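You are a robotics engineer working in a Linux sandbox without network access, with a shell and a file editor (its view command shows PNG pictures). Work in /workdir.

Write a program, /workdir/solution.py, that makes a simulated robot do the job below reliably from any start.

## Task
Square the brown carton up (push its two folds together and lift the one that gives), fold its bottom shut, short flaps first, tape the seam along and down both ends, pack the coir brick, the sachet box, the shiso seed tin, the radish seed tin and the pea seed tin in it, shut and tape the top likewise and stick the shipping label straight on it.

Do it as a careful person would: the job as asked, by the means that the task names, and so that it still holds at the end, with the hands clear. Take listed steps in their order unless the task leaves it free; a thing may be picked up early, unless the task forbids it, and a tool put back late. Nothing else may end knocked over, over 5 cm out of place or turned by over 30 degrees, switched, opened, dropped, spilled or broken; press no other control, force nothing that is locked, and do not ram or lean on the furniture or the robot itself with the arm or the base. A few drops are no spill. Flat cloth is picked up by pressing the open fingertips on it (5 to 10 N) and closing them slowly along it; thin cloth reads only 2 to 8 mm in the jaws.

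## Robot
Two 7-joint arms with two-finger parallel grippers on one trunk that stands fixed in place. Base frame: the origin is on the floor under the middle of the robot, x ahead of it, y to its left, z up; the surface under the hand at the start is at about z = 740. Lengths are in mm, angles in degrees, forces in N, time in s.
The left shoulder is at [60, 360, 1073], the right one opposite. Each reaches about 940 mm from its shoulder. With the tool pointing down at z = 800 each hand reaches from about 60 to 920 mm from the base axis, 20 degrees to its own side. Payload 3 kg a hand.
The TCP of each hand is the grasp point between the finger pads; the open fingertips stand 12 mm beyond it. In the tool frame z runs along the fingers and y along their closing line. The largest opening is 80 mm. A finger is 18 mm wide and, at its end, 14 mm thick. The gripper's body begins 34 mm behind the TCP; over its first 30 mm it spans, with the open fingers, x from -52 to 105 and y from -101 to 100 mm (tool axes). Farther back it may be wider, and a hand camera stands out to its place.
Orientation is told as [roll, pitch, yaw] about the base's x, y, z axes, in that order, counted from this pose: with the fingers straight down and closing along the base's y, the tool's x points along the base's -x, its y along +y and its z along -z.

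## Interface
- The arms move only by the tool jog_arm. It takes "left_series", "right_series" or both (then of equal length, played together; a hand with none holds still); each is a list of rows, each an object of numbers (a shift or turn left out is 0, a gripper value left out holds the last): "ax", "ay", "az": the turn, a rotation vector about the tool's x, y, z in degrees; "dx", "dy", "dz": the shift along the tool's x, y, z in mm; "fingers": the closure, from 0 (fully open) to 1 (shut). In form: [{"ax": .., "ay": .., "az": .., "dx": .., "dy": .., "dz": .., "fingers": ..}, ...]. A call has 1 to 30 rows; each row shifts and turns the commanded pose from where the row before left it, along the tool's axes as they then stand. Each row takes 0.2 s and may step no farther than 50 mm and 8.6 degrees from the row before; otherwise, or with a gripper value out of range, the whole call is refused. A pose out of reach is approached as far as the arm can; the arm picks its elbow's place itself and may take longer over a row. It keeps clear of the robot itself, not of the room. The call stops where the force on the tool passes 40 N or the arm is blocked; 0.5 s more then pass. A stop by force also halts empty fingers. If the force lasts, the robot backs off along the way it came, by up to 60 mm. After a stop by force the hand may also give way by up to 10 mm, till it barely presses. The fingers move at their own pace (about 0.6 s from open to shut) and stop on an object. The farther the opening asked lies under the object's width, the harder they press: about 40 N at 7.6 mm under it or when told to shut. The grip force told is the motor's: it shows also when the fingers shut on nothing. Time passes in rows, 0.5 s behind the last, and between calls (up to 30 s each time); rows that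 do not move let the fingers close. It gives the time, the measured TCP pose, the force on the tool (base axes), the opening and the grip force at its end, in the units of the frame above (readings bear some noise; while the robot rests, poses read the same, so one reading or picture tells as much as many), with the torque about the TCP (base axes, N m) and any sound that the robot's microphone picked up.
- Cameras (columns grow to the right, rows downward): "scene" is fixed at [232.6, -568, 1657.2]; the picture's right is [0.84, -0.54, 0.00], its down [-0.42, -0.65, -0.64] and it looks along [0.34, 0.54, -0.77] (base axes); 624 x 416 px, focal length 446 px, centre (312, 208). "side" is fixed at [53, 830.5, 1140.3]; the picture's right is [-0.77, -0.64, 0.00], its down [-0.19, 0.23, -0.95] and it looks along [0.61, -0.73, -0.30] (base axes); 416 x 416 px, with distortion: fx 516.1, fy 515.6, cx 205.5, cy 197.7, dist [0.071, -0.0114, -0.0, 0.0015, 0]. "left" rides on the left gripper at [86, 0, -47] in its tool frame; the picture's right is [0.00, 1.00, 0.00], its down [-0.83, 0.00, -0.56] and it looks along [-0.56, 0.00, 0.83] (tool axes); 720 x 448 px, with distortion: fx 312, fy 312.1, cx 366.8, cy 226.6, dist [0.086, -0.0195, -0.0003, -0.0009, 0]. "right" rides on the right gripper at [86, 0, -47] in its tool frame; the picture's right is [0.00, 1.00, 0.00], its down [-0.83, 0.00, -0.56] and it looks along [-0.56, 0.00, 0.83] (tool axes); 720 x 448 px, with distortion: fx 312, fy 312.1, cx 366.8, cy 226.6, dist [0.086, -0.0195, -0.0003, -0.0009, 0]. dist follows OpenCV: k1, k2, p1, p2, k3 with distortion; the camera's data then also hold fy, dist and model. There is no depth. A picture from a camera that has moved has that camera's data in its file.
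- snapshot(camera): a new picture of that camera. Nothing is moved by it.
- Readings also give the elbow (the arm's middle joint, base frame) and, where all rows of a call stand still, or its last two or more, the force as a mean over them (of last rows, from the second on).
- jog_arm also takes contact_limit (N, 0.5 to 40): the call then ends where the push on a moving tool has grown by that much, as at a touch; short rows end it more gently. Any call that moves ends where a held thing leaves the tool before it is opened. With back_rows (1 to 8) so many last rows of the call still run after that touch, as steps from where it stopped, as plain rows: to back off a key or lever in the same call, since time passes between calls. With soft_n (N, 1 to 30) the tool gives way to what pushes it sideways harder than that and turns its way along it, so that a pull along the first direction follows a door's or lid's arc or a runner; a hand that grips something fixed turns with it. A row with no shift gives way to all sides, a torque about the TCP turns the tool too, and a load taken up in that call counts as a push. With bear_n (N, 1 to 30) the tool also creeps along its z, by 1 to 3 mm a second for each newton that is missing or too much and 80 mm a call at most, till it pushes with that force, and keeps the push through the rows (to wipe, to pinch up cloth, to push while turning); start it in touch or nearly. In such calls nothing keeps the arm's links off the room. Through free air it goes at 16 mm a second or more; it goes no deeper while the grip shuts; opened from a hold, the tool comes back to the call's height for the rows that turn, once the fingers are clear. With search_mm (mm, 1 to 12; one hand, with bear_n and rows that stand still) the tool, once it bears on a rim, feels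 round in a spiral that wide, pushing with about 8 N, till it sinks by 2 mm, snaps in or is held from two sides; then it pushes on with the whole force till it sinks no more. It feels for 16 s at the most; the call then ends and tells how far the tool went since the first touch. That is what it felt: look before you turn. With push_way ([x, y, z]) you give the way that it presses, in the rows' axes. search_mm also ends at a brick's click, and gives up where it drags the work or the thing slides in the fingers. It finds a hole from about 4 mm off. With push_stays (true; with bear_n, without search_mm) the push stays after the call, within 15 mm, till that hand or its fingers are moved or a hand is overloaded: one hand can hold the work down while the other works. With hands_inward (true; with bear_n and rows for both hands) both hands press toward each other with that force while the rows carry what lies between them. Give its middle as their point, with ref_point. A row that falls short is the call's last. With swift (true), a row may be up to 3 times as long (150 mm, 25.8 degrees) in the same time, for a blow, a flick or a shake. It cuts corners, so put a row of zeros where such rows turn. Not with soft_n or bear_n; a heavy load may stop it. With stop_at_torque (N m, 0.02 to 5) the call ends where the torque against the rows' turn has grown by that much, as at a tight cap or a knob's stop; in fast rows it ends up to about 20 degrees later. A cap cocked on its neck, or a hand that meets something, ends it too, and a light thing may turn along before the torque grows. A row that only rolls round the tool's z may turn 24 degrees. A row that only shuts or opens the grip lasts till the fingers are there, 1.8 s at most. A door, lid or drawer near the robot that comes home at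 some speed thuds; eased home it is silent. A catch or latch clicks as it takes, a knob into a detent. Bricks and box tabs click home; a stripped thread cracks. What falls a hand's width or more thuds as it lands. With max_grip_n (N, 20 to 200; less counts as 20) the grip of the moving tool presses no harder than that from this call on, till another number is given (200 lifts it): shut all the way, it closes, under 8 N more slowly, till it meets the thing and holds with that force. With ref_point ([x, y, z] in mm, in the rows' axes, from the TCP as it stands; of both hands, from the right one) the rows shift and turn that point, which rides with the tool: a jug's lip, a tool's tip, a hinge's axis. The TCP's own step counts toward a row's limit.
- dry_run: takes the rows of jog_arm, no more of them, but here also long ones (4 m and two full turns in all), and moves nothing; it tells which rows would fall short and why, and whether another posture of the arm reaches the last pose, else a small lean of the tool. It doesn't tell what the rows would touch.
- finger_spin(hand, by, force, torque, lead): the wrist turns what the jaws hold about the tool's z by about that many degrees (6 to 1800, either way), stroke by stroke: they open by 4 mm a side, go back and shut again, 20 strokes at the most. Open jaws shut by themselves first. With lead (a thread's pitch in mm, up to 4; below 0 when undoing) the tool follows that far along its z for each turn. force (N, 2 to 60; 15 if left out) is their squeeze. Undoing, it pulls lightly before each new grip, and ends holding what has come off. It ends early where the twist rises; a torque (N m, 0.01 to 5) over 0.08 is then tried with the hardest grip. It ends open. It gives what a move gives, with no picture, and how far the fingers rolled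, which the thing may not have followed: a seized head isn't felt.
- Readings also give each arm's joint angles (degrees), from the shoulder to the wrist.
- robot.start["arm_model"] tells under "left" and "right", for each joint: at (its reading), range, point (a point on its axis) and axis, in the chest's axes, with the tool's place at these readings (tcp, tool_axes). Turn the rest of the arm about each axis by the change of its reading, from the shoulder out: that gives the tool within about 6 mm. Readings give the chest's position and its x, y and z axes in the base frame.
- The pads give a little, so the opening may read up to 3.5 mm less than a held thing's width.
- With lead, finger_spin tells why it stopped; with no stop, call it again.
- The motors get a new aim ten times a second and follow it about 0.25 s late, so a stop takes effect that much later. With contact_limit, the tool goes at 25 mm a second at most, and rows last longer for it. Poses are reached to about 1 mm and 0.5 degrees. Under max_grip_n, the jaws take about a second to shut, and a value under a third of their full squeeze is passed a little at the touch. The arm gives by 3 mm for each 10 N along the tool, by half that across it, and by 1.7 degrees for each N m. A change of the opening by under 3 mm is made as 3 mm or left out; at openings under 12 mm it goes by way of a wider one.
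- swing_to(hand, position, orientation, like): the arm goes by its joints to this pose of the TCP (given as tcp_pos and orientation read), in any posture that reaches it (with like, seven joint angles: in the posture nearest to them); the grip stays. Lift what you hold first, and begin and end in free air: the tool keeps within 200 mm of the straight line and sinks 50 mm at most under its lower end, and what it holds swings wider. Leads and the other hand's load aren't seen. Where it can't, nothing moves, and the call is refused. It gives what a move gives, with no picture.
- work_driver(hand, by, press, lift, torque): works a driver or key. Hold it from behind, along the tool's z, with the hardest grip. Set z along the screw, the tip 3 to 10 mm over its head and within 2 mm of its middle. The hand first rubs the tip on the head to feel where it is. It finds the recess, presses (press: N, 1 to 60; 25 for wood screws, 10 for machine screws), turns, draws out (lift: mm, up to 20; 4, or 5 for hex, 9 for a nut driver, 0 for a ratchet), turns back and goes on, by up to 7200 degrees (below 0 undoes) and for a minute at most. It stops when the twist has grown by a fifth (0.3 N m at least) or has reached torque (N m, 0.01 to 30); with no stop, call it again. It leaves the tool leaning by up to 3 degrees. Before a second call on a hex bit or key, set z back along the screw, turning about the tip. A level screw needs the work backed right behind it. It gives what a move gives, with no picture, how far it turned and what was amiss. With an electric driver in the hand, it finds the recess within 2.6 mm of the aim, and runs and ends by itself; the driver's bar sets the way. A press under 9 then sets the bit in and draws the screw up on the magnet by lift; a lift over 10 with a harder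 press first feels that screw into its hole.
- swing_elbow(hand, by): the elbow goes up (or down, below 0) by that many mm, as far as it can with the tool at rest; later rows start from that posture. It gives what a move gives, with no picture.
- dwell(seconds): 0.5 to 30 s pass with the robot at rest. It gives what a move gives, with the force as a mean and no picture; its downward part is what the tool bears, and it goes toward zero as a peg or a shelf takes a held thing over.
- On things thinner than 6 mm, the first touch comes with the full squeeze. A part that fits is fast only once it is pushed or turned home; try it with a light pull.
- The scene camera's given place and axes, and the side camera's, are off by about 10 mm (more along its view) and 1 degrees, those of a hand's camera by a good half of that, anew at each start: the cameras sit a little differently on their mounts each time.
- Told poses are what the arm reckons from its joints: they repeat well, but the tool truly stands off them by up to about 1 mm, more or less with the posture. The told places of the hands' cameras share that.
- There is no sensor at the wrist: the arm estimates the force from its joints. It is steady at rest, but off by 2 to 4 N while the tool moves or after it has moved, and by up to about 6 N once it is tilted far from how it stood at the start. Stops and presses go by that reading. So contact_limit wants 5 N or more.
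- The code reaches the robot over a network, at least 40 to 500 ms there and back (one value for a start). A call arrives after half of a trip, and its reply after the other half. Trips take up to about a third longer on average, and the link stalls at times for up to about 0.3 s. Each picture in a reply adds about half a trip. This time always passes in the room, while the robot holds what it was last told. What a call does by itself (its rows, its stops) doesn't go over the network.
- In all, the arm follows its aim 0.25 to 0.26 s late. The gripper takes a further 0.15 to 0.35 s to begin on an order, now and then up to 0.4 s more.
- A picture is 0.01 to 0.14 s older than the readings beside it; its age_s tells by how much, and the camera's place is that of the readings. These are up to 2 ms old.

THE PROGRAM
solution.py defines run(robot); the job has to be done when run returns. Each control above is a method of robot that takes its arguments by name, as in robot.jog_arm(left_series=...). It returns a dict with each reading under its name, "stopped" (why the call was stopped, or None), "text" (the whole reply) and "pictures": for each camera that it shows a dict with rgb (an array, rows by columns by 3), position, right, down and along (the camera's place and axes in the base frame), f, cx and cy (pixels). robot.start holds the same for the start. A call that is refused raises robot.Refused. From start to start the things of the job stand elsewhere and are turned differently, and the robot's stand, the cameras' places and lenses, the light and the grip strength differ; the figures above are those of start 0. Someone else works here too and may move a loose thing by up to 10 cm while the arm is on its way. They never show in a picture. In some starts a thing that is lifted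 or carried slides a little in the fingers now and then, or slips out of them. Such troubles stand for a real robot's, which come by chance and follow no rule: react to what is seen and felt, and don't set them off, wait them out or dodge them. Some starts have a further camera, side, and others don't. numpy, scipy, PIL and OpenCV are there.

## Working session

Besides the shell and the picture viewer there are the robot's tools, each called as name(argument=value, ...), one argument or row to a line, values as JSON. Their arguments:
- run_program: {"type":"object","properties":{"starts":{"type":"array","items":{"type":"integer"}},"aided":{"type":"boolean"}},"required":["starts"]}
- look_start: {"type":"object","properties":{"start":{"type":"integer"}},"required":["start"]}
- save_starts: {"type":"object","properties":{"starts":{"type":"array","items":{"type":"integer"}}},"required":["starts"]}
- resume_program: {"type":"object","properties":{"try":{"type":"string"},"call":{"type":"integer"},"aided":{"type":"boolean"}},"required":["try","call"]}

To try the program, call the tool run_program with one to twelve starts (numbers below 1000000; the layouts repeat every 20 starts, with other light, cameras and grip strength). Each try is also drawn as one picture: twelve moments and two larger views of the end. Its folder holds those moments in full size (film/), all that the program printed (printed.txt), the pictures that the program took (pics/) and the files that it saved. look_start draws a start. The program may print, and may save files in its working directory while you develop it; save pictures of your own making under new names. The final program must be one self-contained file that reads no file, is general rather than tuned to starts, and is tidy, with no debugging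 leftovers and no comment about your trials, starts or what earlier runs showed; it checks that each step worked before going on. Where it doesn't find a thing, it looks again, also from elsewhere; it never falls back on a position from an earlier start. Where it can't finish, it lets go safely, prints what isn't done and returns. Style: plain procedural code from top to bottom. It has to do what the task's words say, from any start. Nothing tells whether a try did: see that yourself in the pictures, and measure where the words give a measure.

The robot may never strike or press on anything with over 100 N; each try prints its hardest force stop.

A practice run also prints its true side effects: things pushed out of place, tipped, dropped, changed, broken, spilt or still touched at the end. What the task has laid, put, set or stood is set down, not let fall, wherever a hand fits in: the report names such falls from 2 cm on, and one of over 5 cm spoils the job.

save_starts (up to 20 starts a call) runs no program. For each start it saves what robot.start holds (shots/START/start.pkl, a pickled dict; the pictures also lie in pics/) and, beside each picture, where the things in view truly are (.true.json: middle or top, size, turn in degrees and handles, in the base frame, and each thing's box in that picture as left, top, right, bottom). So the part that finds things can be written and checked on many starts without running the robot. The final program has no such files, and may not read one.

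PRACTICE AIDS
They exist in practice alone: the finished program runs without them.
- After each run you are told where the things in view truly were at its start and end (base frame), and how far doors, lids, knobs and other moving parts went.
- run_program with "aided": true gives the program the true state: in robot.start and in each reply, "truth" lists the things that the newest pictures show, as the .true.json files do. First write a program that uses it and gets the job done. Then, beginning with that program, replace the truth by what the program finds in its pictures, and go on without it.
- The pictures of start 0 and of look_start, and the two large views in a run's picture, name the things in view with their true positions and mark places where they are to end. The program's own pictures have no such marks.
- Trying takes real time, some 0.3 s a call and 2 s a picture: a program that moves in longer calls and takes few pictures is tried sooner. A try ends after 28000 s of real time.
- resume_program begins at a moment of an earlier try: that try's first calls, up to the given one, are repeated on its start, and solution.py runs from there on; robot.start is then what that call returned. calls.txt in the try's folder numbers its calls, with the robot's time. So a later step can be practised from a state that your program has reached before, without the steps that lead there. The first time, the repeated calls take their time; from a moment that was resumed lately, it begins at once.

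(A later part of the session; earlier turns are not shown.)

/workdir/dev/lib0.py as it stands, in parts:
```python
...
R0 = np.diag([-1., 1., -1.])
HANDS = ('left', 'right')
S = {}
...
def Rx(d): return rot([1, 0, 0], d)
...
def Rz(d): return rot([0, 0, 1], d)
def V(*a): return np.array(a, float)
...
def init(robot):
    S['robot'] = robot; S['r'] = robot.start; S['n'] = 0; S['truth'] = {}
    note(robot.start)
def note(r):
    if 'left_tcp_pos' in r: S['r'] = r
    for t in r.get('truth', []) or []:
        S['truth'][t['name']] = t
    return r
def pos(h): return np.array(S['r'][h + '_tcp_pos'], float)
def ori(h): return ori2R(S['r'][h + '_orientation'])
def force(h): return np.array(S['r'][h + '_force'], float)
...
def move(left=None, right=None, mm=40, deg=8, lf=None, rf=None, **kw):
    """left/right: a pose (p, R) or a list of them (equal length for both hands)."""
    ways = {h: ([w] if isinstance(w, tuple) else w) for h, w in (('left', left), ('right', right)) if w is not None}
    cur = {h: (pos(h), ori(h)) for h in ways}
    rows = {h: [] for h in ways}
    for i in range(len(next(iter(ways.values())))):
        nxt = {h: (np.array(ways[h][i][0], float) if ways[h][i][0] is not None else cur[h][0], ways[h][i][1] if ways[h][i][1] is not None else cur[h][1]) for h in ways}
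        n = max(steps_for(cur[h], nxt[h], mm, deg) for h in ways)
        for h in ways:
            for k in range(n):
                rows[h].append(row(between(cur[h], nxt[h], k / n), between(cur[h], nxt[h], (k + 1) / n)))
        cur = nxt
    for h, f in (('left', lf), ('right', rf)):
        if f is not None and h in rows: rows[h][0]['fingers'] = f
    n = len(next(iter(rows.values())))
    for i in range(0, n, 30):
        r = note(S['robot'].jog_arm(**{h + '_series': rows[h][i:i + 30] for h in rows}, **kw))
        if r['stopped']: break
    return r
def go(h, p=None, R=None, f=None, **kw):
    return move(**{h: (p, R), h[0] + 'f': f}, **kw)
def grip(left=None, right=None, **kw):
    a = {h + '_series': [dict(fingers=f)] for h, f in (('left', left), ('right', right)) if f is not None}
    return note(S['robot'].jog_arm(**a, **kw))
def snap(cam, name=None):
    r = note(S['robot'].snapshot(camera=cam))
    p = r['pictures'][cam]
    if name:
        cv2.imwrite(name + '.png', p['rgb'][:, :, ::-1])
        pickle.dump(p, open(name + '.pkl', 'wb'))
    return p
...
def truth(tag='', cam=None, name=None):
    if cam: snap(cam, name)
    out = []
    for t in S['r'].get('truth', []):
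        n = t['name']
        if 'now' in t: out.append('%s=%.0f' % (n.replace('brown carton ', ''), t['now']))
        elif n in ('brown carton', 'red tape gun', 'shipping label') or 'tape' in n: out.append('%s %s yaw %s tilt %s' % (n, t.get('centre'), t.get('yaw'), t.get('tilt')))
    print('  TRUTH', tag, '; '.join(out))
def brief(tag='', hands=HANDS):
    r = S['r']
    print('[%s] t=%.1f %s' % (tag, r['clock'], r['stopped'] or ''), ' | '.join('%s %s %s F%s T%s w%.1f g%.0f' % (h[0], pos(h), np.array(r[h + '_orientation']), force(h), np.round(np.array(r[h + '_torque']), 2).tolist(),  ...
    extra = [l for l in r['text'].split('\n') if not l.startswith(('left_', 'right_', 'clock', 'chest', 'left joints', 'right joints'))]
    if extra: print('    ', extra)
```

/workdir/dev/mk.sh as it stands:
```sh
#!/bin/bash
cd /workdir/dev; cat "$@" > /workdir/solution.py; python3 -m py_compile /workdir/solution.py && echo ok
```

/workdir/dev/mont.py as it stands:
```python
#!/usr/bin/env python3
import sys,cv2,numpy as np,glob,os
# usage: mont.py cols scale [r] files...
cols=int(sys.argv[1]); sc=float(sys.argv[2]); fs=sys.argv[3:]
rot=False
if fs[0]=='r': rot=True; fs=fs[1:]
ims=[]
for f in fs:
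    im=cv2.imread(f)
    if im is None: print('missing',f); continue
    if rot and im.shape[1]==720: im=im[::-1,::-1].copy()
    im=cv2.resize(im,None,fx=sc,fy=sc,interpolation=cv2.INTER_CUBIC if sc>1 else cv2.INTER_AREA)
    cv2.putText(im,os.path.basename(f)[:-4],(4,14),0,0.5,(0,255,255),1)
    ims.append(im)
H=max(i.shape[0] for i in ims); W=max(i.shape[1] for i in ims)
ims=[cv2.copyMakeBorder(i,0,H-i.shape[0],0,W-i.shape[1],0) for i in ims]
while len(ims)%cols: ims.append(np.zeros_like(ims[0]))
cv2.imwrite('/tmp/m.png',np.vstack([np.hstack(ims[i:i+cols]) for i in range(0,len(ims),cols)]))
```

View /tmp/m.png

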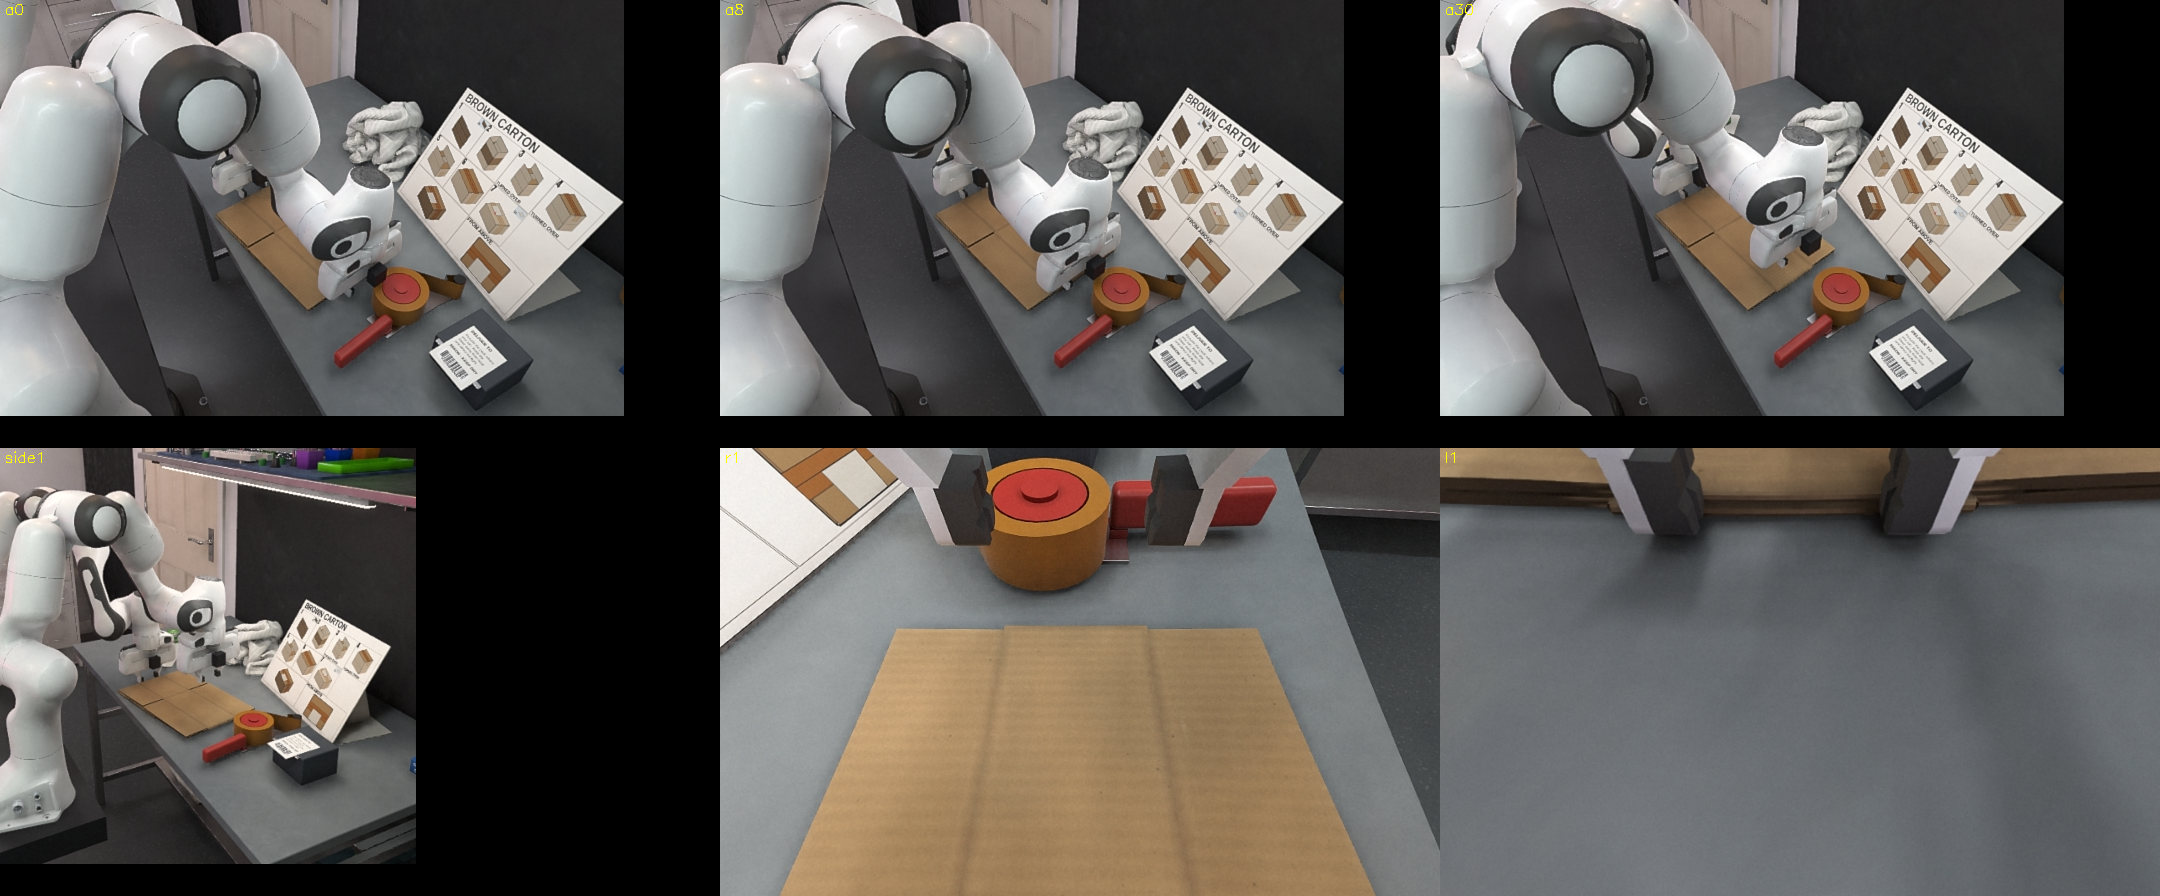

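```bash
cd /workdir/dev; cat > e2.py <<'EOF'
def run(robot):
    init(robot)
    c = S['truth']['brown carton']
    C = Rz(c['yaw'] + 90); o = V(c['centre'][0], c['centre'][1], 740)
    W = lambda x, y, z: o + C @ V(x, y, z)
    RL = C @ Rz(-90) @ R0; RR = C @ Rz(-90) @ R0
    move(left=(W(0, 126, 150), RL), right=(W(0, -274, 150), RR), lf=0.4, rf=0.4)
    move(left=(W(0, 126, 15), RL), right=(W(0, -274, 15), RR), mm=25); brief('down')
    snap('right', 'r0')
    move(left=(W(0, 120, 15), RL), right=(W(0, -270, 15), RR), mm=3); brief('in')
    for k in range(3):
        note(robot.jog_arm(right_series=[dict(dx=2)])); brief('push'); truth()
    last = 2
    for th in (8, 15, 30, 45, 58):
        pts = [(W(0, -110 - 150 * np.cos(np.radians(a)) - 4, 150 * np.sin(np.radians(a)) + 9), RR) for a in np.linspace(last, th, 5)[1:]]
        last = th
        move(right=pts, mm=6); brief('th %d' % th)
        truth('')
    snap('side', 'side1'); snap('right', 'r1'); snap('left', 'l1'); snap('scene', 'a0')
    go('right', pos('right') + C @ V(0, -40, 0), mm=10); brief('back'); truth('', 'scene', 'b1')
    robot.dwell(seconds=10); truth('', 'scene', 'b2')
EOF
./mk.sh lib0.py e2.py
```

```text
ok
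```

run_program(
  starts=[12],
  aided=true,
)

```text
start 12: the program ran to its end; ended at 31 s after 20 calls; force stops 1, the hardest at 42 N; side effects: none; picture: runs/004_start12/film.png
truly, at the start (base frame, mm): brown carton middle [537.0, -24.0, 742.0], turned -80.0 degrees; coir brick middle [643.0, 392.0, 763.0], turned -36.0 degrees; brown carton inside top [493.0, -31.0, 818.0], turned -80.0 degrees; sachet box middle [555.0, 283.0, 761.0], turned -43.0 degrees; shiso seed tin middle [615.0, 207.0, 766.0], turned -47.0 degrees; radish seed tin middle [673.0, 279.0, 766.0], turned -37.0 degrees; pea seed tin middle [730.0, 351.0, 766.0], turned -27.0 degrees; shipping label middle [622.0, -550.0, 815.0], turned -90.0 degrees; picking board middle [635.0, 309.0, 743.0], turned -39.0 degrees; brown carton back wall middle [563.0, -171.0, 751.0], turned to 178.0 degrees (shut 90.0, open 0.0); brown carton back top flap middle [650.0, -156.0, 751.0], turned to 0.0 degrees (shut 90.0, open 0.0); brown carton right wall middle [569.0, -206.0, 744.0], turned to 2.0 degrees (shut 90.0, open 0.0); brown carton front top flap middle [624.0, -8.0, 742.0], turned to 0.0 degrees (shut 90.0, open 0.0); brown carton back bottom flap middle [475.0, -186.0, 751.0], turned to 0.0 degrees (shut 90.0, open 0.0); brown carton left wall middle [531.0, 11.0, 748.0], turned to 2.0 degrees (shut 90.0, open 0.0); brown carton left top flap middle [614.0, 26.0, 748.0], turned to 0.0 degrees (shut 90.0, open 0.0)
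truly, at the end (base frame, mm): brown carton middle [536.0, -14.0, 742.0], turned -80.0 degrees; brown carton inside top [492.0, -22.0, 819.0], turned -80.0 degrees; radish seed tin middle [673.0, 279.0, 766.0], turned -37.0 degrees; pea seed tin middle [730.0, 351.0, 766.0], turned -27.0 degrees; shipping label middle [622.0, -550.0, 815.0], turned -90.0 degrees; brown carton left wall middle [530.0, 20.0, 748.0], turned to 2.0 degrees (shut 90.0, open 0.0); brown carton left top flap middle [614.0, 35.0, 748.0], turned to 0.2 degrees (shut 90.0, open 0.0); brown carton left bottom flap middle [446.0, 6.0, 748.0], turned to 0.1 degrees (shut 90.0, open 0.0); brown carton right wall middle [568.0, -197.0, 744.0], turned to 2.0 degrees (shut 90.0, open 0.0); brown carton front top flap middle [623.0, 1.0, 742.0], turned to -0.2 degrees (shut 90.0, open 0.0); brown carton front bottom flap middle [448.0, -29.0, 742.0], turned to 0.1 degrees (shut 90.0, open 0.0); brown carton back wall middle [562.0, -162.0, 751.0], turned to 178.0 degrees (shut 90.0, open 0.0); red tape gun middle [591.0, -386.0, 769.0], turned 9.0 degrees; brown carton right bottom flap middle [484.0, -211.0, 744.0], turned to 0.0 degrees (shut 90.0, open 0.0); brown carton back top flap middle [649.0, -147.0, 751.0], turned to 0.5 degrees (shut 90.0, open 0.0); brown carton back bottom flap middle [474.0, -177.0, 751.0], turned to 0.4 degrees (shut 90.0, open 0.0)
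truly, parts that move: brown carton back wall turns from 90 (shut) to 0 (open) degrees: 178 at the start, 178 to 178 on the way, 178 at the end; brown carton back top flap turns from 90 (shut) to 0 (open) degrees: 0 at the start, 0 to 0.5 on the way, 0.5 at the end; brown carton right wall turns from 90 (shut) to 0 (open) degrees: 2 at the start, 2 to 2 on the way, 2 at the end; brown carton front top flap turns from 90 (shut) to 0 (open) degrees: 0 at the start, -0.2 to 0 on the way, -0.2 at the end; brown carton back bottom flap turns from 90 (shut) to 0 (open) degrees: 0 at the start, 0 to 0.4 on the way, 0.4 at the end; brown carton left wall turns from 90 (shut) to 0 (open) degrees: 2 at the start, 2 to 2 on the way, 2 at the end; brown carton left top flap turns from 90 (shut) to 0 (open) degrees: 0 at the start, 0 to 0.2 on the way, 0.2 at the end; brown carton left bottom flap turns from 90 (shut) to 0 (open) degrees: 0 at the start, 0 to 0.1 on the way, 0.1 at the end
.0, 815.0] yaw -90.0 tilt 0; left wall=2; right wall=2; left top flap=0; left bottom flap=0; back wall=178; right bottom flap=-0; red tape gun [591.0, -386.0, 769.0] yaw 9.0 tilt 0; front top flap=0
[th 45] t=14.8 stopped in row 5 (right hand): the force on the tool passed its limit at 42 N (the readings are from after the stop); the commanded pose is now the measured one l [515.6 107.1 754.9] [ -0.1   1.  -80.2] F[ 0.4 -1.1 -1. ] T[0.08, -0.11, 0.04] w48.0 g0 | r [ 579.9 -263.   834.1] [  0.   -0.6 -80.1] F[ 0.  -1.4  1. ] T[0.26, 0.09, 0.01] w48.0 g0
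     ['stops so far: 1, the hardest at 42 N', 'stopped in row 5 (right hand): the force on the tool passed its limit at 42 N (the readings are from after the stop); the commanded pose is now the measured one']
  TRUTH  brown carton [536.0, -14.0, 742.0] yaw -80.0 tilt 0; shipping label [622.0, -550.0, 815.0] yaw -90.0 tilt 0; left wall=2; right wall=2; left top flap=0; left bottom flap=0; back wall=178; red tape gun [591.0, -386.0, 769.0] yaw 9.0 tilt 0; right bottom flap=0; front top flap=-0
[th 58] t=18.0  l [515.7 107.7 754.9] [ -0.1   0.9 -80. ] F[ 0.5 -1.  -0.9] T[0.04, -0.12, 0.02] w48.0 g0 | r [ 570.8 -216.2  876.4] [  0.    0.2 -80.3] F[ 0.5 -0.2 -1.1] T[0.13, -0.03, -0.14] w48.0 g0
     ['stops so far: 1, the hardest at 42 N']
  TRUTH  brown carton [536.0, -14.0, 742.0] yaw -80.0 tilt 0; shipping label [622.0, -550.0, 815.0] yaw -90.0 tilt 0; left wall=2; left top flap=0; left bottom flap=0; right wall=2; back wall=178; front top flap=-0; front bottom flap=0; right bottom flap=0
[back] t=20.3  l [515.7 107.7 754.8] [ -0.1   0.9 -80. ] F[ 0.5 -0.9 -1.1] T[0.03, -0.12, 0.03] w48.0 g0 | r [ 577.9 -255.7  876.4] [  0.    0.2 -80.3] F[-0.7 -0.4 -0.6] T[0.08, 0.14, -0.11] w48.0 g0
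     ['stops so far: 1, the hardest at 42 N']
  TRUTH  brown carton [536.0, -14.0, 742.0] yaw -80.0 tilt 0; shipping label [622.0, -550.0, 815.0] yaw -90.0 tilt 0; left wall=2; left top flap=0; left bottom flap=0; right wall=2; front top flap=-0; front bottom flap=0; back wall=178; red tape gun [591.0, -386.0, 769.0] yaw 9.0 tilt 0; right bottom flap=0; back top flap=0; back bottom flap=0
  TRUTH  brown carton [536.0, -14.0, 742.0] yaw -80.0 tilt 0; shipping label [622.0, -550.0, 815.0] yaw -90.0 tilt 0; left wall=2; left top flap=0; left bottom flap=0; right wall=2; front top flap=-0; front bottom flap=0; back wall=178; red tape gun [591.0, -386.0, 769.0] yaw 9.0 tilt 0; right bottom flap=0; back top flap=0; back bottom flap=0
```

```bash
cd /workdir/dev; R=../runs/004_start12; grep -v TRUTH $R/printed.txt | head -12 | cut -c1-330; grep TRUTH $R/printed.txt | cut -c1-150; ./mont.py 2 1 r $R/r0.png $R/side1.png $R/r1.png $R/l1.png
```

```text
[down] t=4.6  l [516.   99.2 755.1] [  0.1   0.  -80.1] F[-0.1 -0.4 -0.9] T[-0.06, 0.0, -0.07] w48.0 g0 | r [ 583.3 -294.1  754.6] [ -0.3  -0.1 -79.9] F[-0.6  0.5 -0.1] T[0.08, -0.16, 0.15] w48.0 g0
[in] t=5.7  l [516.3  94.2 755.5] [  0.2   0.  -80.1] F[ 0.4 -1.9 -1.7] T[0.06, 0.01, -0.04] w48.0 g0 | r [ 584.  -289.9  755. ] [ -0.3  -0.1 -79.9] F[ 0.7 -0.7 -0.7] T[0.07, -0.07, -0.12] w48.0 g0
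[push] t=6.5  l [516.4  94.3 755.6] [  0.2   0.  -80.1] F[ 0.6 -2.  -1.6] T[0.06, 0.02, -0.03] w48.0 g0 | r [ 583.9 -288.3  755.1] [ -0.3  -0.1 -79.9] F[ 0.5 -1.  -0.6] T[0.15, -0.1, 0.02] w48.0 g0
[push] t=7.4  l [516.   95.  755.7] [ -0.1  -0.3 -80. ] F[-1.   0.4 -2.2] T[0.04, -0.08, -0.02] w48.0 g0 | r [ 583.4 -286.7  755. ] [ -0.3  -0.1 -80. ] F[ 1.1 -3.4  0.1] T[0.14, 0.01, -0.01] w48.0 g0
[push] t=8.4  l [516.   95.8 755.3] [ -0.1  -0.1 -80. ] F[-1.4  3.  -1.1] T[-0.01, -0.07, -0.03] w48.0 g0 | r [ 583.7 -285.8  755.1] [ -0.3  -0.2 -80. ] F[ 1.  -5.9 -0.8] T[0.09, -0.05, -0.02] w48.0 g0
[th 8] t=9.8  l [516.1  97.3 755.4] [ -0.1   0.  -80.1] F[-2.   5.8  0. ] T[0.09, -0.1, -0.08] w48.0 g0 | r [ 582.6 -283.7  770.4] [  0.    0.1 -80.1] F[ 1.6 -7.6 -2.9] T[0.06, 0.16, -0.16] w48.0 g0
[th 15] t=11.2  l [515.6  99.  755.4] [ -0.1   0.1 -80.1] F[-2.1 10.1  0.2] T[0.04, -0.05, -0.1] w48.0 g0 | r [ 582.  -280.9  787.5] [  0.    0.  -80.1] F[  2.5 -11.9  -0.2] T[-0.03, 0.0, -0.19] w48.0 g1
[th 30] t=13.4  l [515.5 103.3 755.2] [ -0.1   0.5 -80. ] F[-4.5 21.3  3.1] T[0.16, -0.1, -0.24] w48.0 g0 | r [ 580.7 -270.5  826.2] [  0.1  -0.3 -80.1] F[  4.4 -25.7   3.6] T[0.04, 0.05, -0.06] w48.0 g1
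[th 45] t=14.8 stopped in row 5 (right hand): the force on the tool passed its limit at 42 N (the readings are from after the stop); the commanded pose is now the measured one l [515.6 107.1 754.9] [ -0.1   1.  -80.2] F[ 0.4 -1.1 -1. ] T[0.08, -0.11, 0.04] w48.0 g0 | r [ 579.9 -263.   834.1] [  0.   -0.6 -80.1] F[ 0.  -1.4  1. ]
     ['stops so far: 1, the hardest at 42 N', 'stopped in row 5 (right hand): the force on the tool passed its limit at 42 N (the readings are from after the stop); the commanded pose is now the measured one']
[th 58] t=18.0  l [515.7 107.7 754.9] [ -0.1   0.9 -80. ] F[ 0.5 -1.  -0.9] T[0.04, -0.12, 0.02] w48.0 g0 | r [ 570.8 -216.2  876.4] [  0.    0.2 -80.3] F[ 0.5 -0.2 -1.1] T[0.13, -0.03, -0.14] w48.0 g0
     ['stops so far: 1, the hardest at 42 N']
  TRUTH  brown carton [537.0, -24.0, 742.0] yaw -80.0 tilt 0; shipping label [622.0, -550.0, 815.0] yaw -90.0 tilt 0; left wall=2; right wall=2; red t
  TRUTH  brown carton [536.0, -23.0, 742.0] yaw -80.0 tilt 0; shipping label [622.0, -550.0, 815.0] yaw -90.0 tilt 0; left wall=2; right wall=2; red t
  TRUTH  brown carton [536.0, -22.0, 742.0] yaw -80.0 tilt 0; shipping label [622.0, -550.0, 815.0] yaw -90.0 tilt 0; left wall=2; right wall=2; red t
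  TRUTH  brown carton [536.0, -20.0, 746.0] yaw -80.0 tilt 2; shipping label [622.0, -550.0, 815.0] yaw -90.0 tilt 0; left wall=2; right wall=2; red t
  TRUTH  brown carton [536.0, -18.0, 751.0] yaw -80.0 tilt 5; shipping label [622.0, -550.0, 815.0] yaw -90.0 tilt 0; left wall=2; right wall=2; red t
  TRUTH  brown carton [535.0, -12.0, 763.0] yaw -80.0 tilt 11; shipping label [622.0, -550.0, 815.0] yaw -90.0 tilt 0; left wall=2; right wall=2; left
  TRUTH  brown carton [536.0, -14.0, 742.0] yaw -80.0 tilt 0; shipping label [622.0, -550.0, 815.0] yaw -90.0 tilt 0; left wall=2; right wall=2; left 
  TRUTH  brown carton [536.0, -14.0, 742.0] yaw -80.0 tilt 0; shipping label [622.0, -550.0, 815.0] yaw -90.0 tilt 0; left wall=2; left top flap=0; le
  TRUTH  brown carton [536.0, -14.0, 742.0] yaw -80.0 tilt 0; shipping label [622.0, -550.0, 815.0] yaw -90.0 tilt 0; left wall=2; left top flap=0; le
  TRUTH  brown carton [536.0, -14.0, 742.0] yaw -80.0 tilt 0; shipping label [622.0, -550.0, 815.0] yaw -90.0 tilt 0; left wall=2; left top flap=0; le
```

View /tmp/m.png

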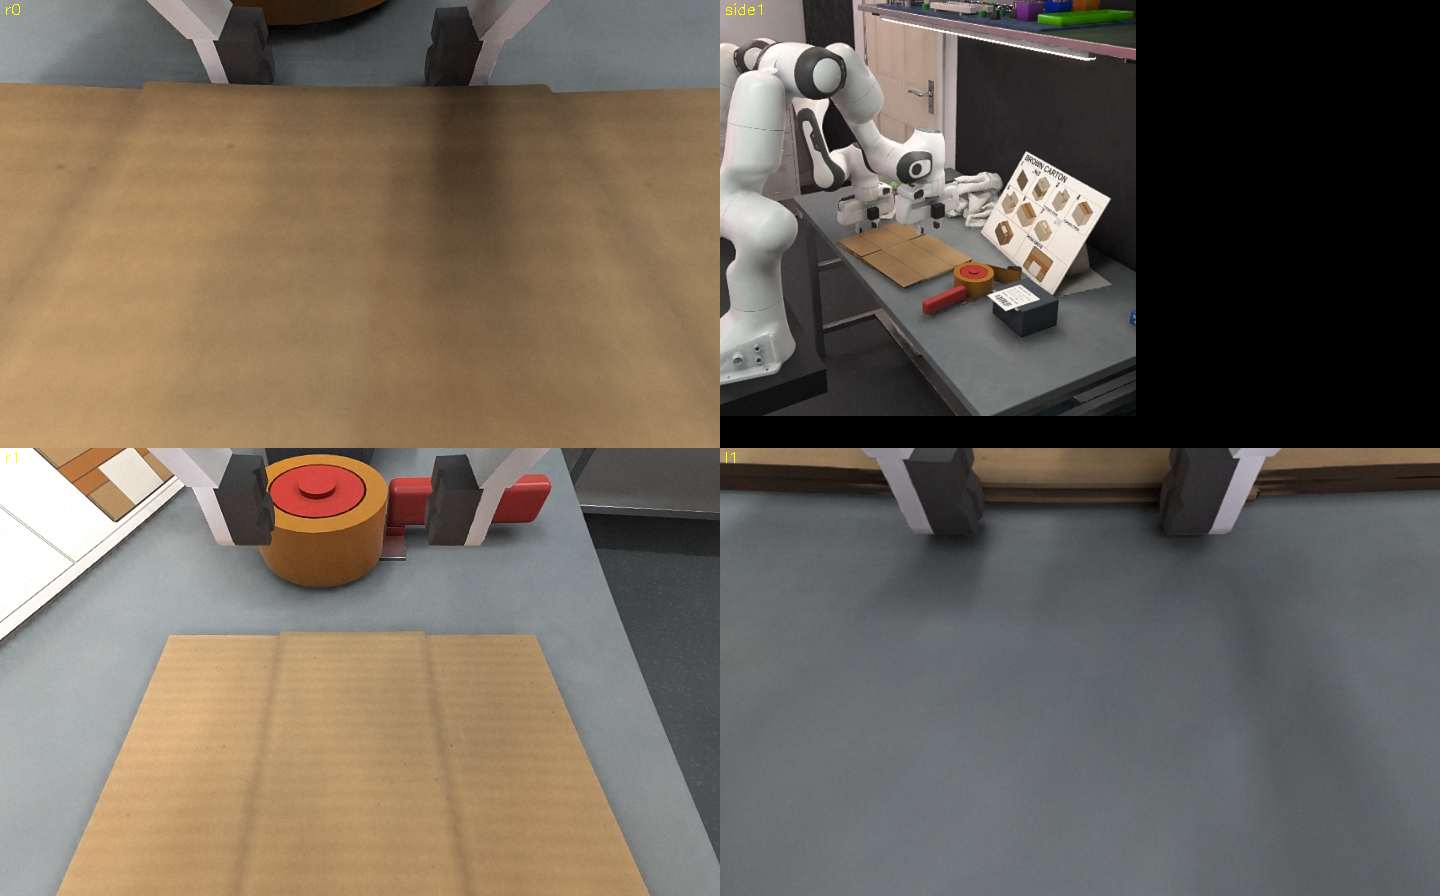

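```bash
cd /workdir/dev; cat >> lib0.py <<'EOF'

import builtins
_log = open('log.txt', 'w')
def print(*a, **k):
    builtins.print(*a, **k, file=_log); _log.flush()
def T(name):
    return S['truth'].get(name) or S['truth'].get('brown carton ' + name)
def tr(tag=''):
    c = T('brown carton')
    walls = [(n[13:-5], t['now']) for n, t in S['truth'].items() if n.endswith('wall') and any(x['name'] == n for x in S['r'].get('truth', []))]
    flaps = ' '.join('%s%s=%.0f' % (n.split()[2][:2], n.split()[3][0].upper(), t['now']) for n, t in sorted(S['truth'].items()) if n.endswith('flap') and any(x['name'] == n for x in S['r'].get('truth', [])) and abs(t['now']) > 1)
    print('%s t=%.0f c=%s yaw %s tilt %s %s %s | FL%s FR%s %s' % (tag, S['r']['clock'], c['centre'], c['yaw'], c['tilt'], walls[:1], flaps, force('left'), force('right'), (S['r']['stopped'] or '')[:90]))
EOF
cat > e3.py <<'EOF'
def run(robot):
    init(robot)
    for tl, trr, lift in ((0, 0, 0), (10, -10, 0), (10, 10, 0), (-10, -10, 0)):
        c = T('brown carton')
        C = Rz(c['yaw'] + 90); o = V(c['centre'][0], c['centre'][1], 740)
        W = lambda x, y, z: o + C @ V(x, y, z)
        RL = C @ Rx(-tl) @ Rz(-90) @ R0; RR = C @ Rx(trr) @ Rz(-90) @ R0
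        move(left=(W(0, 126, 60), RL), right=(W(0, -274, 60), RR), lf=0.4, rf=0.4)
        move(left=(W(0, 126, 15), RL), right=(W(0, -274, 15), RR), mm=25); brief('down')
        snap('scene')
        move(left=(W(0, 120, 15), RL), right=(W(0, -268, 15), RR), mm=3); tr('in')
        for k in range(12):
            dl = RL.T @ C @ V(0, -1.5, 0); dr = RR.T @ C @ V(0, 1.5, 0)
            note(robot.jog_arm(left_series=[dict(dx=dl[0], dy=dl[1], dz=dl[2])], right_series=[dict(dx=dr[0], dy=dr[1], dz=dr[2])])); tr('push')
            if abs(force('right')[1]) > 30 or S['r']['stopped']: break
        brief('end'); snap('right', 'r%d_%d' % (tl, trr)); snap('scene')
        move(left=(W(0, 128, 16), RL), right=(W(0, -276, 16), RR), mm=3); tr('out')
        move(left=(W(0, 128, 60), RL), right=(W(0, -276, 60), RR))
EOF
./mk.sh lib0.py e3.py
```

```text
ok
```

run_program(
  starts=[12],
  aided=true,
)

```text
start 12: the program ran to its end; ended at 57 s after 68 calls; force stops 0; side effects: none; picture: runs/005_start12/film.png
truly, at the start (base frame, mm): brown carton middle [537.0, -24.0, 742.0], turned -80.0 degrees; coir brick middle [643.0, 392.0, 763.0], turned -36.0 degrees; brown carton inside top [493.0, -31.0, 818.0], turned -80.0 degrees; sachet box middle [555.0, 283.0, 761.0], turned -43.0 degrees; shiso seed tin middle [615.0, 207.0, 766.0], turned -47.0 degrees; radish seed tin middle [673.0, 279.0, 766.0], turned -37.0 degrees; pea seed tin middle [730.0, 351.0, 766.0], turned -27.0 degrees; shipping label middle [622.0, -550.0, 815.0], turned -90.0 degrees; picking board middle [635.0, 309.0, 743.0], turned -39.0 degrees; brown carton back wall middle [563.0, -171.0, 751.0], turned to 178.0 degrees (shut 90.0, open 0.0); brown carton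 back top flap middle [650.0, -156.0, 751.0], turned to 0.0 degrees (shut 90.0, open 0.0); brown carton right wall middle [569.0, -206.0, 744.0], turned to 2.0 degrees (shut 90.0, open 0.0); brown carton front top flap middle [624.0, -8.0, 742.0], turned to 0.0 degrees (shut 90.0, open 0.0); brown carton back bottom flap middle [475.0, -186.0, 751.0], turned to 0.0 degrees (shut 90.0, open 0.0); brown carton left wall middle [531.0, 11.0, 748.0], turned to 2.0 degrees (shut 90.0, open 0.0); brown carton left top flap middle [614.0, 26.0, 748.0], turned to 0.0 degrees (shut 90.0, open 0.0)
truly, at the end (base frame, mm): brown carton middle [535.0, -25.0, 742.0], turned -80.0 degrees; coir brick middle [643.0, 392.0, 763.0], turned -36.0 degrees; brown carton inside top [491.0, -33.0, 818.0], turned -80.0 degrees; sachet box middle [555.0, 283.0, 761.0], turned -43.0 degrees; shiso seed tin middle [615.0, 207.0, 766.0], turned -47.0 degrees; radish seed tin middle [673.0, 279.0, 766.0], turned -37.0 degrees; pea seed tin middle [730.0, 351.0, 766.0], turned -27.0 degrees; shipping label middle [622.0, -550.0, 815.0], turned -90.0 degrees; red tape gun middle [592.0, -389.0, 769.0], turned 9.0 degrees; brown carton left wall middle [529.0, 9.0, 748.0], turned to 2.0 degrees (shut 90.0, open 0.0); brown carton right wall middle [568.0, -208.0, 744.0], turned to 2.0 degrees (shut 90.0, open 0.0); brown carton left top flap middle [612.0, 24.0, 748.0], turned to -0.0 degrees (shut 90.0, open 0.0); brown carton back wall middle [562.0, -173.0, 751.0], turned to 178.0 degrees (shut 90.0, open 0.0); brown carton left bottom flap middle [445.0, -6.0, 748.0], turned to -0.0 degrees (shut 90.0, open 0.0); brown carton right bottom flap middle [484.0, -223.0, 744.0], turned to 0.2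 degrees (shut 90.0, open 0.0); brown carton back top flap middle [649.0, -157.0, 751.0], turned to 0.4 degrees (shut 90.0, open 0.0)
truly, parts that move: brown carton back wall turns from 90 (shut) to 0 (open) degrees: 178 at the start, 177.9 to 178 on the way, 178 at the end; brown carton back top flap turns from 90 (shut) to 0 (open) degrees: 0 at the start, 0 to 0.4 on the way, 0.4 at the end; brown carton right wall turns from 90 (shut) to 0 (open) degrees: 2 at the start, 2 to 2.1 on the way, 2 at the end; brown carton front top flap turns from 90 (shut) to 0 (open) degrees: 0 at the start, 0 to 0.5 on the way, 0.5 at the end; brown carton back bottom flap turns from 90 (shut) to 0 (open) degrees: 0 at the start, -0.3 to 0.2 on the way, 0.2 at the end; brown carton left wall turns from 90 (shut) to 0 (open) degrees: 2 at the start, 2 to 2.1 on the way, 2 at the end; brown carton left top flap turns from 90 (shut) to 0 (open) degrees: 0 at the start, -0.2 to 0.2 on the way, -0 at the end; brown carton left bottom flap turns from 90 (shut) to 0 (open) degrees: 0 at the start, -0.1 to 0.2 on the way, -0 at the end
```

```bash
cd /workdir/dev; cat > last.sh <<'EOF'
#!/bin/bash
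ls -d /workdir/runs/* | tail -${1:-1} | head -1
EOF
chmod +x last.sh; cut -c1-200 $(./last.sh)/log.txt
```

```text
[down] t=3.8  l [514.8  99.6 754.3] [  0.    0.1 -80.2] F[-0.2  0.5  0.5] T[-0.03, -0.12, -0.03] w48.0 g0 | r [ 584.6 -293.9  755.5] [  0.1   0.2 -79.9] F[ 0.2 -0.7 -0.1] T[0.16, 0.02, -0.13] w48.0 g0
in t=5 c=[537.0, -23.0, 742.0] yaw -80.0 tilt 0 [('back', 178.0)]  | FL[-0.5 -0.3 -2.6] FR[ 0.1 -0.6 -0.2] 
push t=6 c=[537.0, -23.0, 742.0] yaw -80.0 tilt 0 [('back', 178.0)]  | FL[-1.3  2.5 -0.9] FR[ 0.6 -3.6 -0.7] 
push t=7 c=[537.0, -23.0, 742.0] yaw -80.0 tilt 0 [('back', 178.0)]  | FL[-1.4  4.8 -0.1] FR[ 1.5 -7.3 -0.6] 
push t=8 c=[537.0, -23.0, 742.0] yaw -80.0 tilt 0 [('back', 178.0)]  | FL[-2.8  8.6  0.8] FR[ 1.5 -9.1 -0.3] 
push t=8 c=[537.0, -23.0, 742.0] yaw -80.0 tilt 0 [('back', 178.0)]  | FL[-3.3 12.   1.3] FR[  2.4 -14.7  -0.2] 
push t=9 c=[537.0, -23.0, 742.0] yaw -80.0 tilt 0 [('back', 178.0)]  | FL[-4.4 17.1  2.7] FR[  2.9 -16.9  -0.5] 
push t=10 c=[537.0, -24.0, 742.0] yaw -80.0 tilt 0 [('back', 178.0)]  | FL[-3.8 19.8  3. ] FR[  4.2 -20.1  -0.3] 
push t=11 c=[537.0, -24.0, 742.0] yaw -80.0 tilt 0 [('back', 178.0)]  | FL[-5.4 23.1  4.2] FR[  3.8 -23.8   0.4] 
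push t=12 c=[537.0, -24.0, 742.0] yaw -80.0 tilt 0 [('back', 177.9)]  | FL[-6.6 26.9  5.6] FR[  4.9 -27.9   0.4] 
push t=12 c=[538.0, -24.0, 742.0] yaw -80.0 tilt 0 [('back', 177.9)]  | FL[-8.  29.7  6.3] FR[  5.  -30.1   0.3] 
[end] t=12.3  l [518.   93.2 755.6] [ -0.4   0.9 -79.8] F[-8.  29.7  6.3] T[0.18, -0.08, -0.31] w48.0 g0 | r [ 583.3 -287.9  754.5] [ -0.2  -0.8 -80.2] F[  5.  -30.1   0.3] T[-0.07, -0.04, 0.41] w48.0
out t=14 c=[536.0, -23.0, 742.0] yaw -80.0 tilt 0 [('back', 178.0)]  | FL[-0.1 10.1  2.2] FR[  2.1 -11.7  -0.7] 
[down] t=18.4  l [512.8 100.2 755.1] [ -0.4 -10.2 -79.8] F[ 0.4 -1.4 -1.4] T[0.15, 0.01, -0.09] w48.0 g0 | r [ 583.3 -292.9  755.2] [  0.3 -10.1 -79.9] F[1.5 1.4 0.8] T[-0.13, 0.18, -0.07] w48.0 g0
in t=20 c=[536.0, -25.0, 742.0] yaw -80.0 tilt 0 [('back', 178.0)]  | FL[ 0.4  1.1 -2.7] FR[ 1.2 -1.9 -0.5] 
push t=21 c=[536.0, -24.0, 742.0] yaw -80.0 tilt 0 [('back', 178.0)]  | FL[-0.4  4.9 -2.4] FR[ 2.  -5.3  0.4] 
push t=22 c=[536.0, -24.0, 742.0] yaw -80.0 tilt 0 [('back', 178.0)]  | FL[-1.2  8.  -0.8] FR[ 3.  -8.9  0.3] 
push t=22 c=[536.0, -24.0, 742.0] yaw -80.0 tilt 0 [('back', 178.0)]  | FL[-0.8 11.5  0.3] FR[  3.7 -12.1   0.6] 
push t=23 c=[536.0, -24.0, 742.0] yaw -80.0 tilt 0 [('back', 178.0)]  | FL[-1.9 14.9  1.5] FR[  4.5 -15.5   0.6] 
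push t=24 c=[536.0, -25.0, 742.0] yaw -80.0 tilt 0 [('back', 178.0)]  | FL[-3.6 18.2  2.5] FR[  4.9 -18.6   1.7] 
push t=25 c=[537.0, -25.0, 742.0] yaw -80.0 tilt 0 [('back', 178.0)]  | FL[-4.9 21.7  2.8] FR[  4.3 -21.9   2. ] 
push t=25 c=[537.0, -25.0, 742.0] yaw -80.0 tilt 0 [('back', 178.0)]  | FL[-6.2 27.3  4.2] FR[  6.1 -25.8   1.7] 
push t=26 c=[537.0, -25.0, 742.0] yaw -80.0 tilt 0 [('back', 178.0)]  | FL[-5.7 29.4  4.1] FR[  5.8 -27.3   2.1] 
push t=27 c=[537.0, -25.0, 742.0] yaw -80.0 tilt 0 [('back', 178.0)]  | FL[-6.7 33.1  4.6] FR[  6.4 -30.3   2.4] 
[end] t=27.0  l [515.9  93.3 754.6] [ -0.1  -9.  -80.1] F[-6.7 33.1  4.6] T[0.12, 0.16, -0.61] w48.0 g0 | r [ 580.7 -288.8  755. ] [ -0.1 -10.2 -80.4] F[  6.4 -30.3   2.4] T[0.02, 0.14, 0.24] w48.0 g0
out t=29 c=[535.0, -24.0, 742.0] yaw -80.0 tilt 0 [('back', 178.0)]  | FL[-1.7 14.1 -2.3] FR[  2.5 -14.4  -0.2] 
[down] t=32.5  l [513.8  99.1 755.6] [  0.1  -9.7 -79.9] F[-1.  -0.7 -2. ] T[0.03, -0.05, -0.1] w48.0 g0 | r [ 585.1 -296.5  757.8] [  0.1   9.3 -80.3] F[ 0.6 -0.2  5.9] T[-0.35, 0.0, 0.14] w48.0 g0
in t=34 c=[535.0, -24.0, 742.0] yaw -80.0 tilt 0 [('back', 178.0)]  | FL[-1.   2.5 -1.3] FR[ 1.4 -3.2 10.1] 
push t=35 c=[536.0, -24.0, 742.0] yaw -80.0 tilt 0 [('back', 178.0)]  | FL[-1.7  5.9 -1.8] FR[ 0.9 -6.6  9.6] 
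push t=35 c=[536.0, -24.0, 742.0] yaw -80.0 tilt 0 [('back', 178.0)]  | FL[-1.8  9.1 -1.2] FR[  1.9 -10.3   8. ] 
push t=36 c=[536.0, -25.0, 742.0] yaw -80.0 tilt 0 [('back', 178.0)]  | FL[-2.4 13.  -0.9] FR[  2.9 -14.    8.9] 
push t=37 c=[536.0, -25.0, 742.0] yaw -80.0 tilt 0 [('back', 178.0)]  | FL[-2.6 15.8 -0.8] FR[  4.3 -16.1   7.5] 
push t=38 c=[537.0, -25.0, 742.0] yaw -80.0 tilt 0 [('back', 178.0)]  | FL[-3.9 20.  -0.3] FR[  3.4 -20.9   7.1] 
push t=38 c=[537.0, -25.0, 742.0] yaw -80.0 tilt 0 [('back', 178.0)]  | FL[-5.6 24.2  3.8] FR[  3.9 -24.2   8. ] 
push t=39 c=[537.0, -25.0, 742.0] yaw -80.0 tilt 0 [('back', 178.0)]  | FL[-5.3 26.   2. ] FR[  5.1 -26.7   6.1] 
push t=40 c=[537.0, -25.0, 742.0] yaw -80.0 tilt 0 [('back', 178.0)]  | FL[-7.1 29.5  5.1] FR[  5.5 -30.2   7.2] 
[end] t=40.1  l [517.1  93.2 754.4] [ -0.1  -9.3 -80. ] F[-7.1 29.5  5.1] T[0.26, 0.02, -0.43] w48.0 g1 | r [ 583.9 -290.7  756.1] [  0.1   9.  -80.2] F[  5.5 -30.2   7.2] T[-0.47, -0.14, 0.32] w48.0 
out t=42 c=[535.0, -24.0, 744.0] yaw -80.0 tilt 1 [('back', 178.0)]  | FL[-1.4 11.8 -0.3] FR[  2.4 -14.4  11.6] 
[down] t=44.8  l [513.5  98.2 755.7] [  0.   10.  -80.2] F[-0.9  1.2  1.7] T[-0.08, -0.02, -0.18] w48.0 g0 | r [ 584.1 -295.4  755.3] [  0.2 -10.  -80.4] F[0.2 0.  0.5] T[0.01, 0.13, 0.01] w48.0 g0
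in t=46 c=[536.0, -26.0, 742.0] yaw -80.0 tilt 0 [('back', 178.0)]  | FL[-0.2  0.6  0.9] FR[ 0.2 -0.2 -0.4] 
push t=47 c=[536.0, -25.0, 742.0] yaw -80.0 tilt 0 [('back', 178.0)]  | FL[-0.7  0.8  0.3] FR[ 1.1 -1.9 -1. ] 
push t=48 c=[535.0, -25.0, 742.0] yaw -80.0 tilt 0 [('back', 178.0)]  | FL[-1.5  3.2  0.1] FR[ 1.1 -5.7 -0.7] 
push t=48 c=[535.0, -25.0, 742.0] yaw -80.0 tilt 0 [('back', 178.0)]  | FL[-3.1  8.6  1.5] FR[ 2.  -8.9 -0.4] 
push t=49 c=[535.0, -25.0, 742.0] yaw -80.0 tilt 0 [('back', 178.0)]  | FL[-3.4 10.9  2.1] FR[  3.  -12.   -0.2] 
push t=50 c=[535.0, -25.0, 742.0] yaw -80.0 tilt 0 [('back', 178.0)]  | FL[-2.5 13.3  3.4] FR[  3.9 -14.9   0.3] 
push t=51 c=[535.0, -26.0, 742.0] yaw -80.0 tilt 0 [('back', 178.0)]  | FL[-3.4 16.8  4. ] FR[  4.5 -17.6   0.1] 
push t=52 c=[535.0, -25.0, 742.0] yaw -80.0 tilt 0 [('back', 178.0)]  | FL[-5.4 21.1  5.1] FR[  4.  -21.4   0.9] 
push t=52 c=[535.0, -26.0, 742.0] yaw -80.0 tilt 0 [('back', 178.0)]  | FL[-7.3 24.6  6.9] FR[  6.4 -25.5   0.7] 
push t=53 c=[535.0, -26.0, 742.0] yaw -80.0 tilt 0 [('back', 178.0)]  | FL[-8.5 27.8  8.3] FR[  5.8 -27.3   1. ] 
push t=54 c=[535.0, -26.0, 742.0] yaw -80.0 tilt 0 [('back', 178.0)]  | FL[-9.6 31.5  9.9] FR[  7.2 -30.5   0.8] 
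[end] t=54.0  l [517.   90.3 754.3] [ -0.2  11.2 -80. ] F[-9.6 31.5  9.9] T[0.17, 0.07, -0.38] w48.5 g2 | r [ 581.6 -288.9  755.2] [ -0.1 -10.8 -80.2] F[  7.2 -30.5   0.8] T[0.25, 0.04, 0.15] w48.0 g0
out t=56 c=[534.0, -24.0, 742.0] yaw -80.0 tilt 0 [('back', 178.0)]  | FL[-2.  10.  -1.8] FR[ 2.5 -9.8 -1.2] 
```

```bash
cd /workdir/dev; python3 - <<'EOF'
s=open('lib0.py').read()
s=s.replace("""    note(robot.start)
def note""","""    note(robot.start); sync()
def sync(*hs):
    for h in hs or HANDS: S['cmd', h] = (pos(h), ori(h))
def cmd(h): return S['cmd', h]
def note""")
s=s.replace("cur = {h: (pos(h), ori(h)) for h in ways}","cur = {h: cmd(h) for h in ways}")
s=s.replace("""        if r['stopped']: break
    return r
def go""","""        if r['stopped']: break
    if r['stopped']: sync()
    else:
        for h in ways: S['cmd', h] = cur[h]
    return r
def shift(left=None, right=None, **kw):
    return move(**{h: (cmd(h)[0] + d, None) for h, d in (('left', left), ('right', right)) if d is not None}, **kw)
def go""")
open('lib0.py','w').write(s)
EOF
cat > e3.py <<'EOF'
def run(robot):
    init(robot)
    for tl, trr, zl, zr, lift in ((0, 0, 14, 14, 'left'), (20, -15, 11.5, 14, 'right'), (20, -15, 11.5, 14, 'left')):
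        c = T('brown carton')
        C = Rz(c['yaw'] + 90); o = V(c['centre'][0], c['centre'][1], 740)
        W = lambda x, y, z: o + C @ V(x, y, z)
        RL = C @ Rx(-tl) @ Rz(-90) @ R0; RR = C @ Rx(trr) @ Rz(-90) @ R0
        zl += 9 * abs(np.sin(np.radians(tl)))
        move(left=(W(0, 130, 60), RL), right=(W(0, -274, 60), RR), lf=0.4, rf=0.4)
        move(left=(W(0, 130, zl), RL), right=(W(0, -274, zr), RR), mm=25); brief('down')
        snap('scene')
        for k in range(12):
            shift(C @ V(0, -3, 0), C @ V(0, 3, 0))
            if abs(force('right')[1]) > 20 or S['r']['stopped']: break
        tr('pushed')
        for k in range(5):
            shift(**{lift: V(0, 0, 8)}, mm=3); tr('lift ' + lift)
        brief('end'); snap('right', 'r%d_%d' % (tl, trr)); snap('scene'); snap('left', 'l%d_%d' % (tl, trr))
        shift(**{lift: V(0, 0, -40)}, mm=8); tr('low')
        move(left=(W(0, 130, 16), RL), right=(W(0, -276, 16), RR), mm=3); tr('out')
        move(left=(W(0, 130, 60), RL), right=(W(0, -276, 60), RR))
EOF
./mk.sh lib0.py e3.py
```

```text
ok
```

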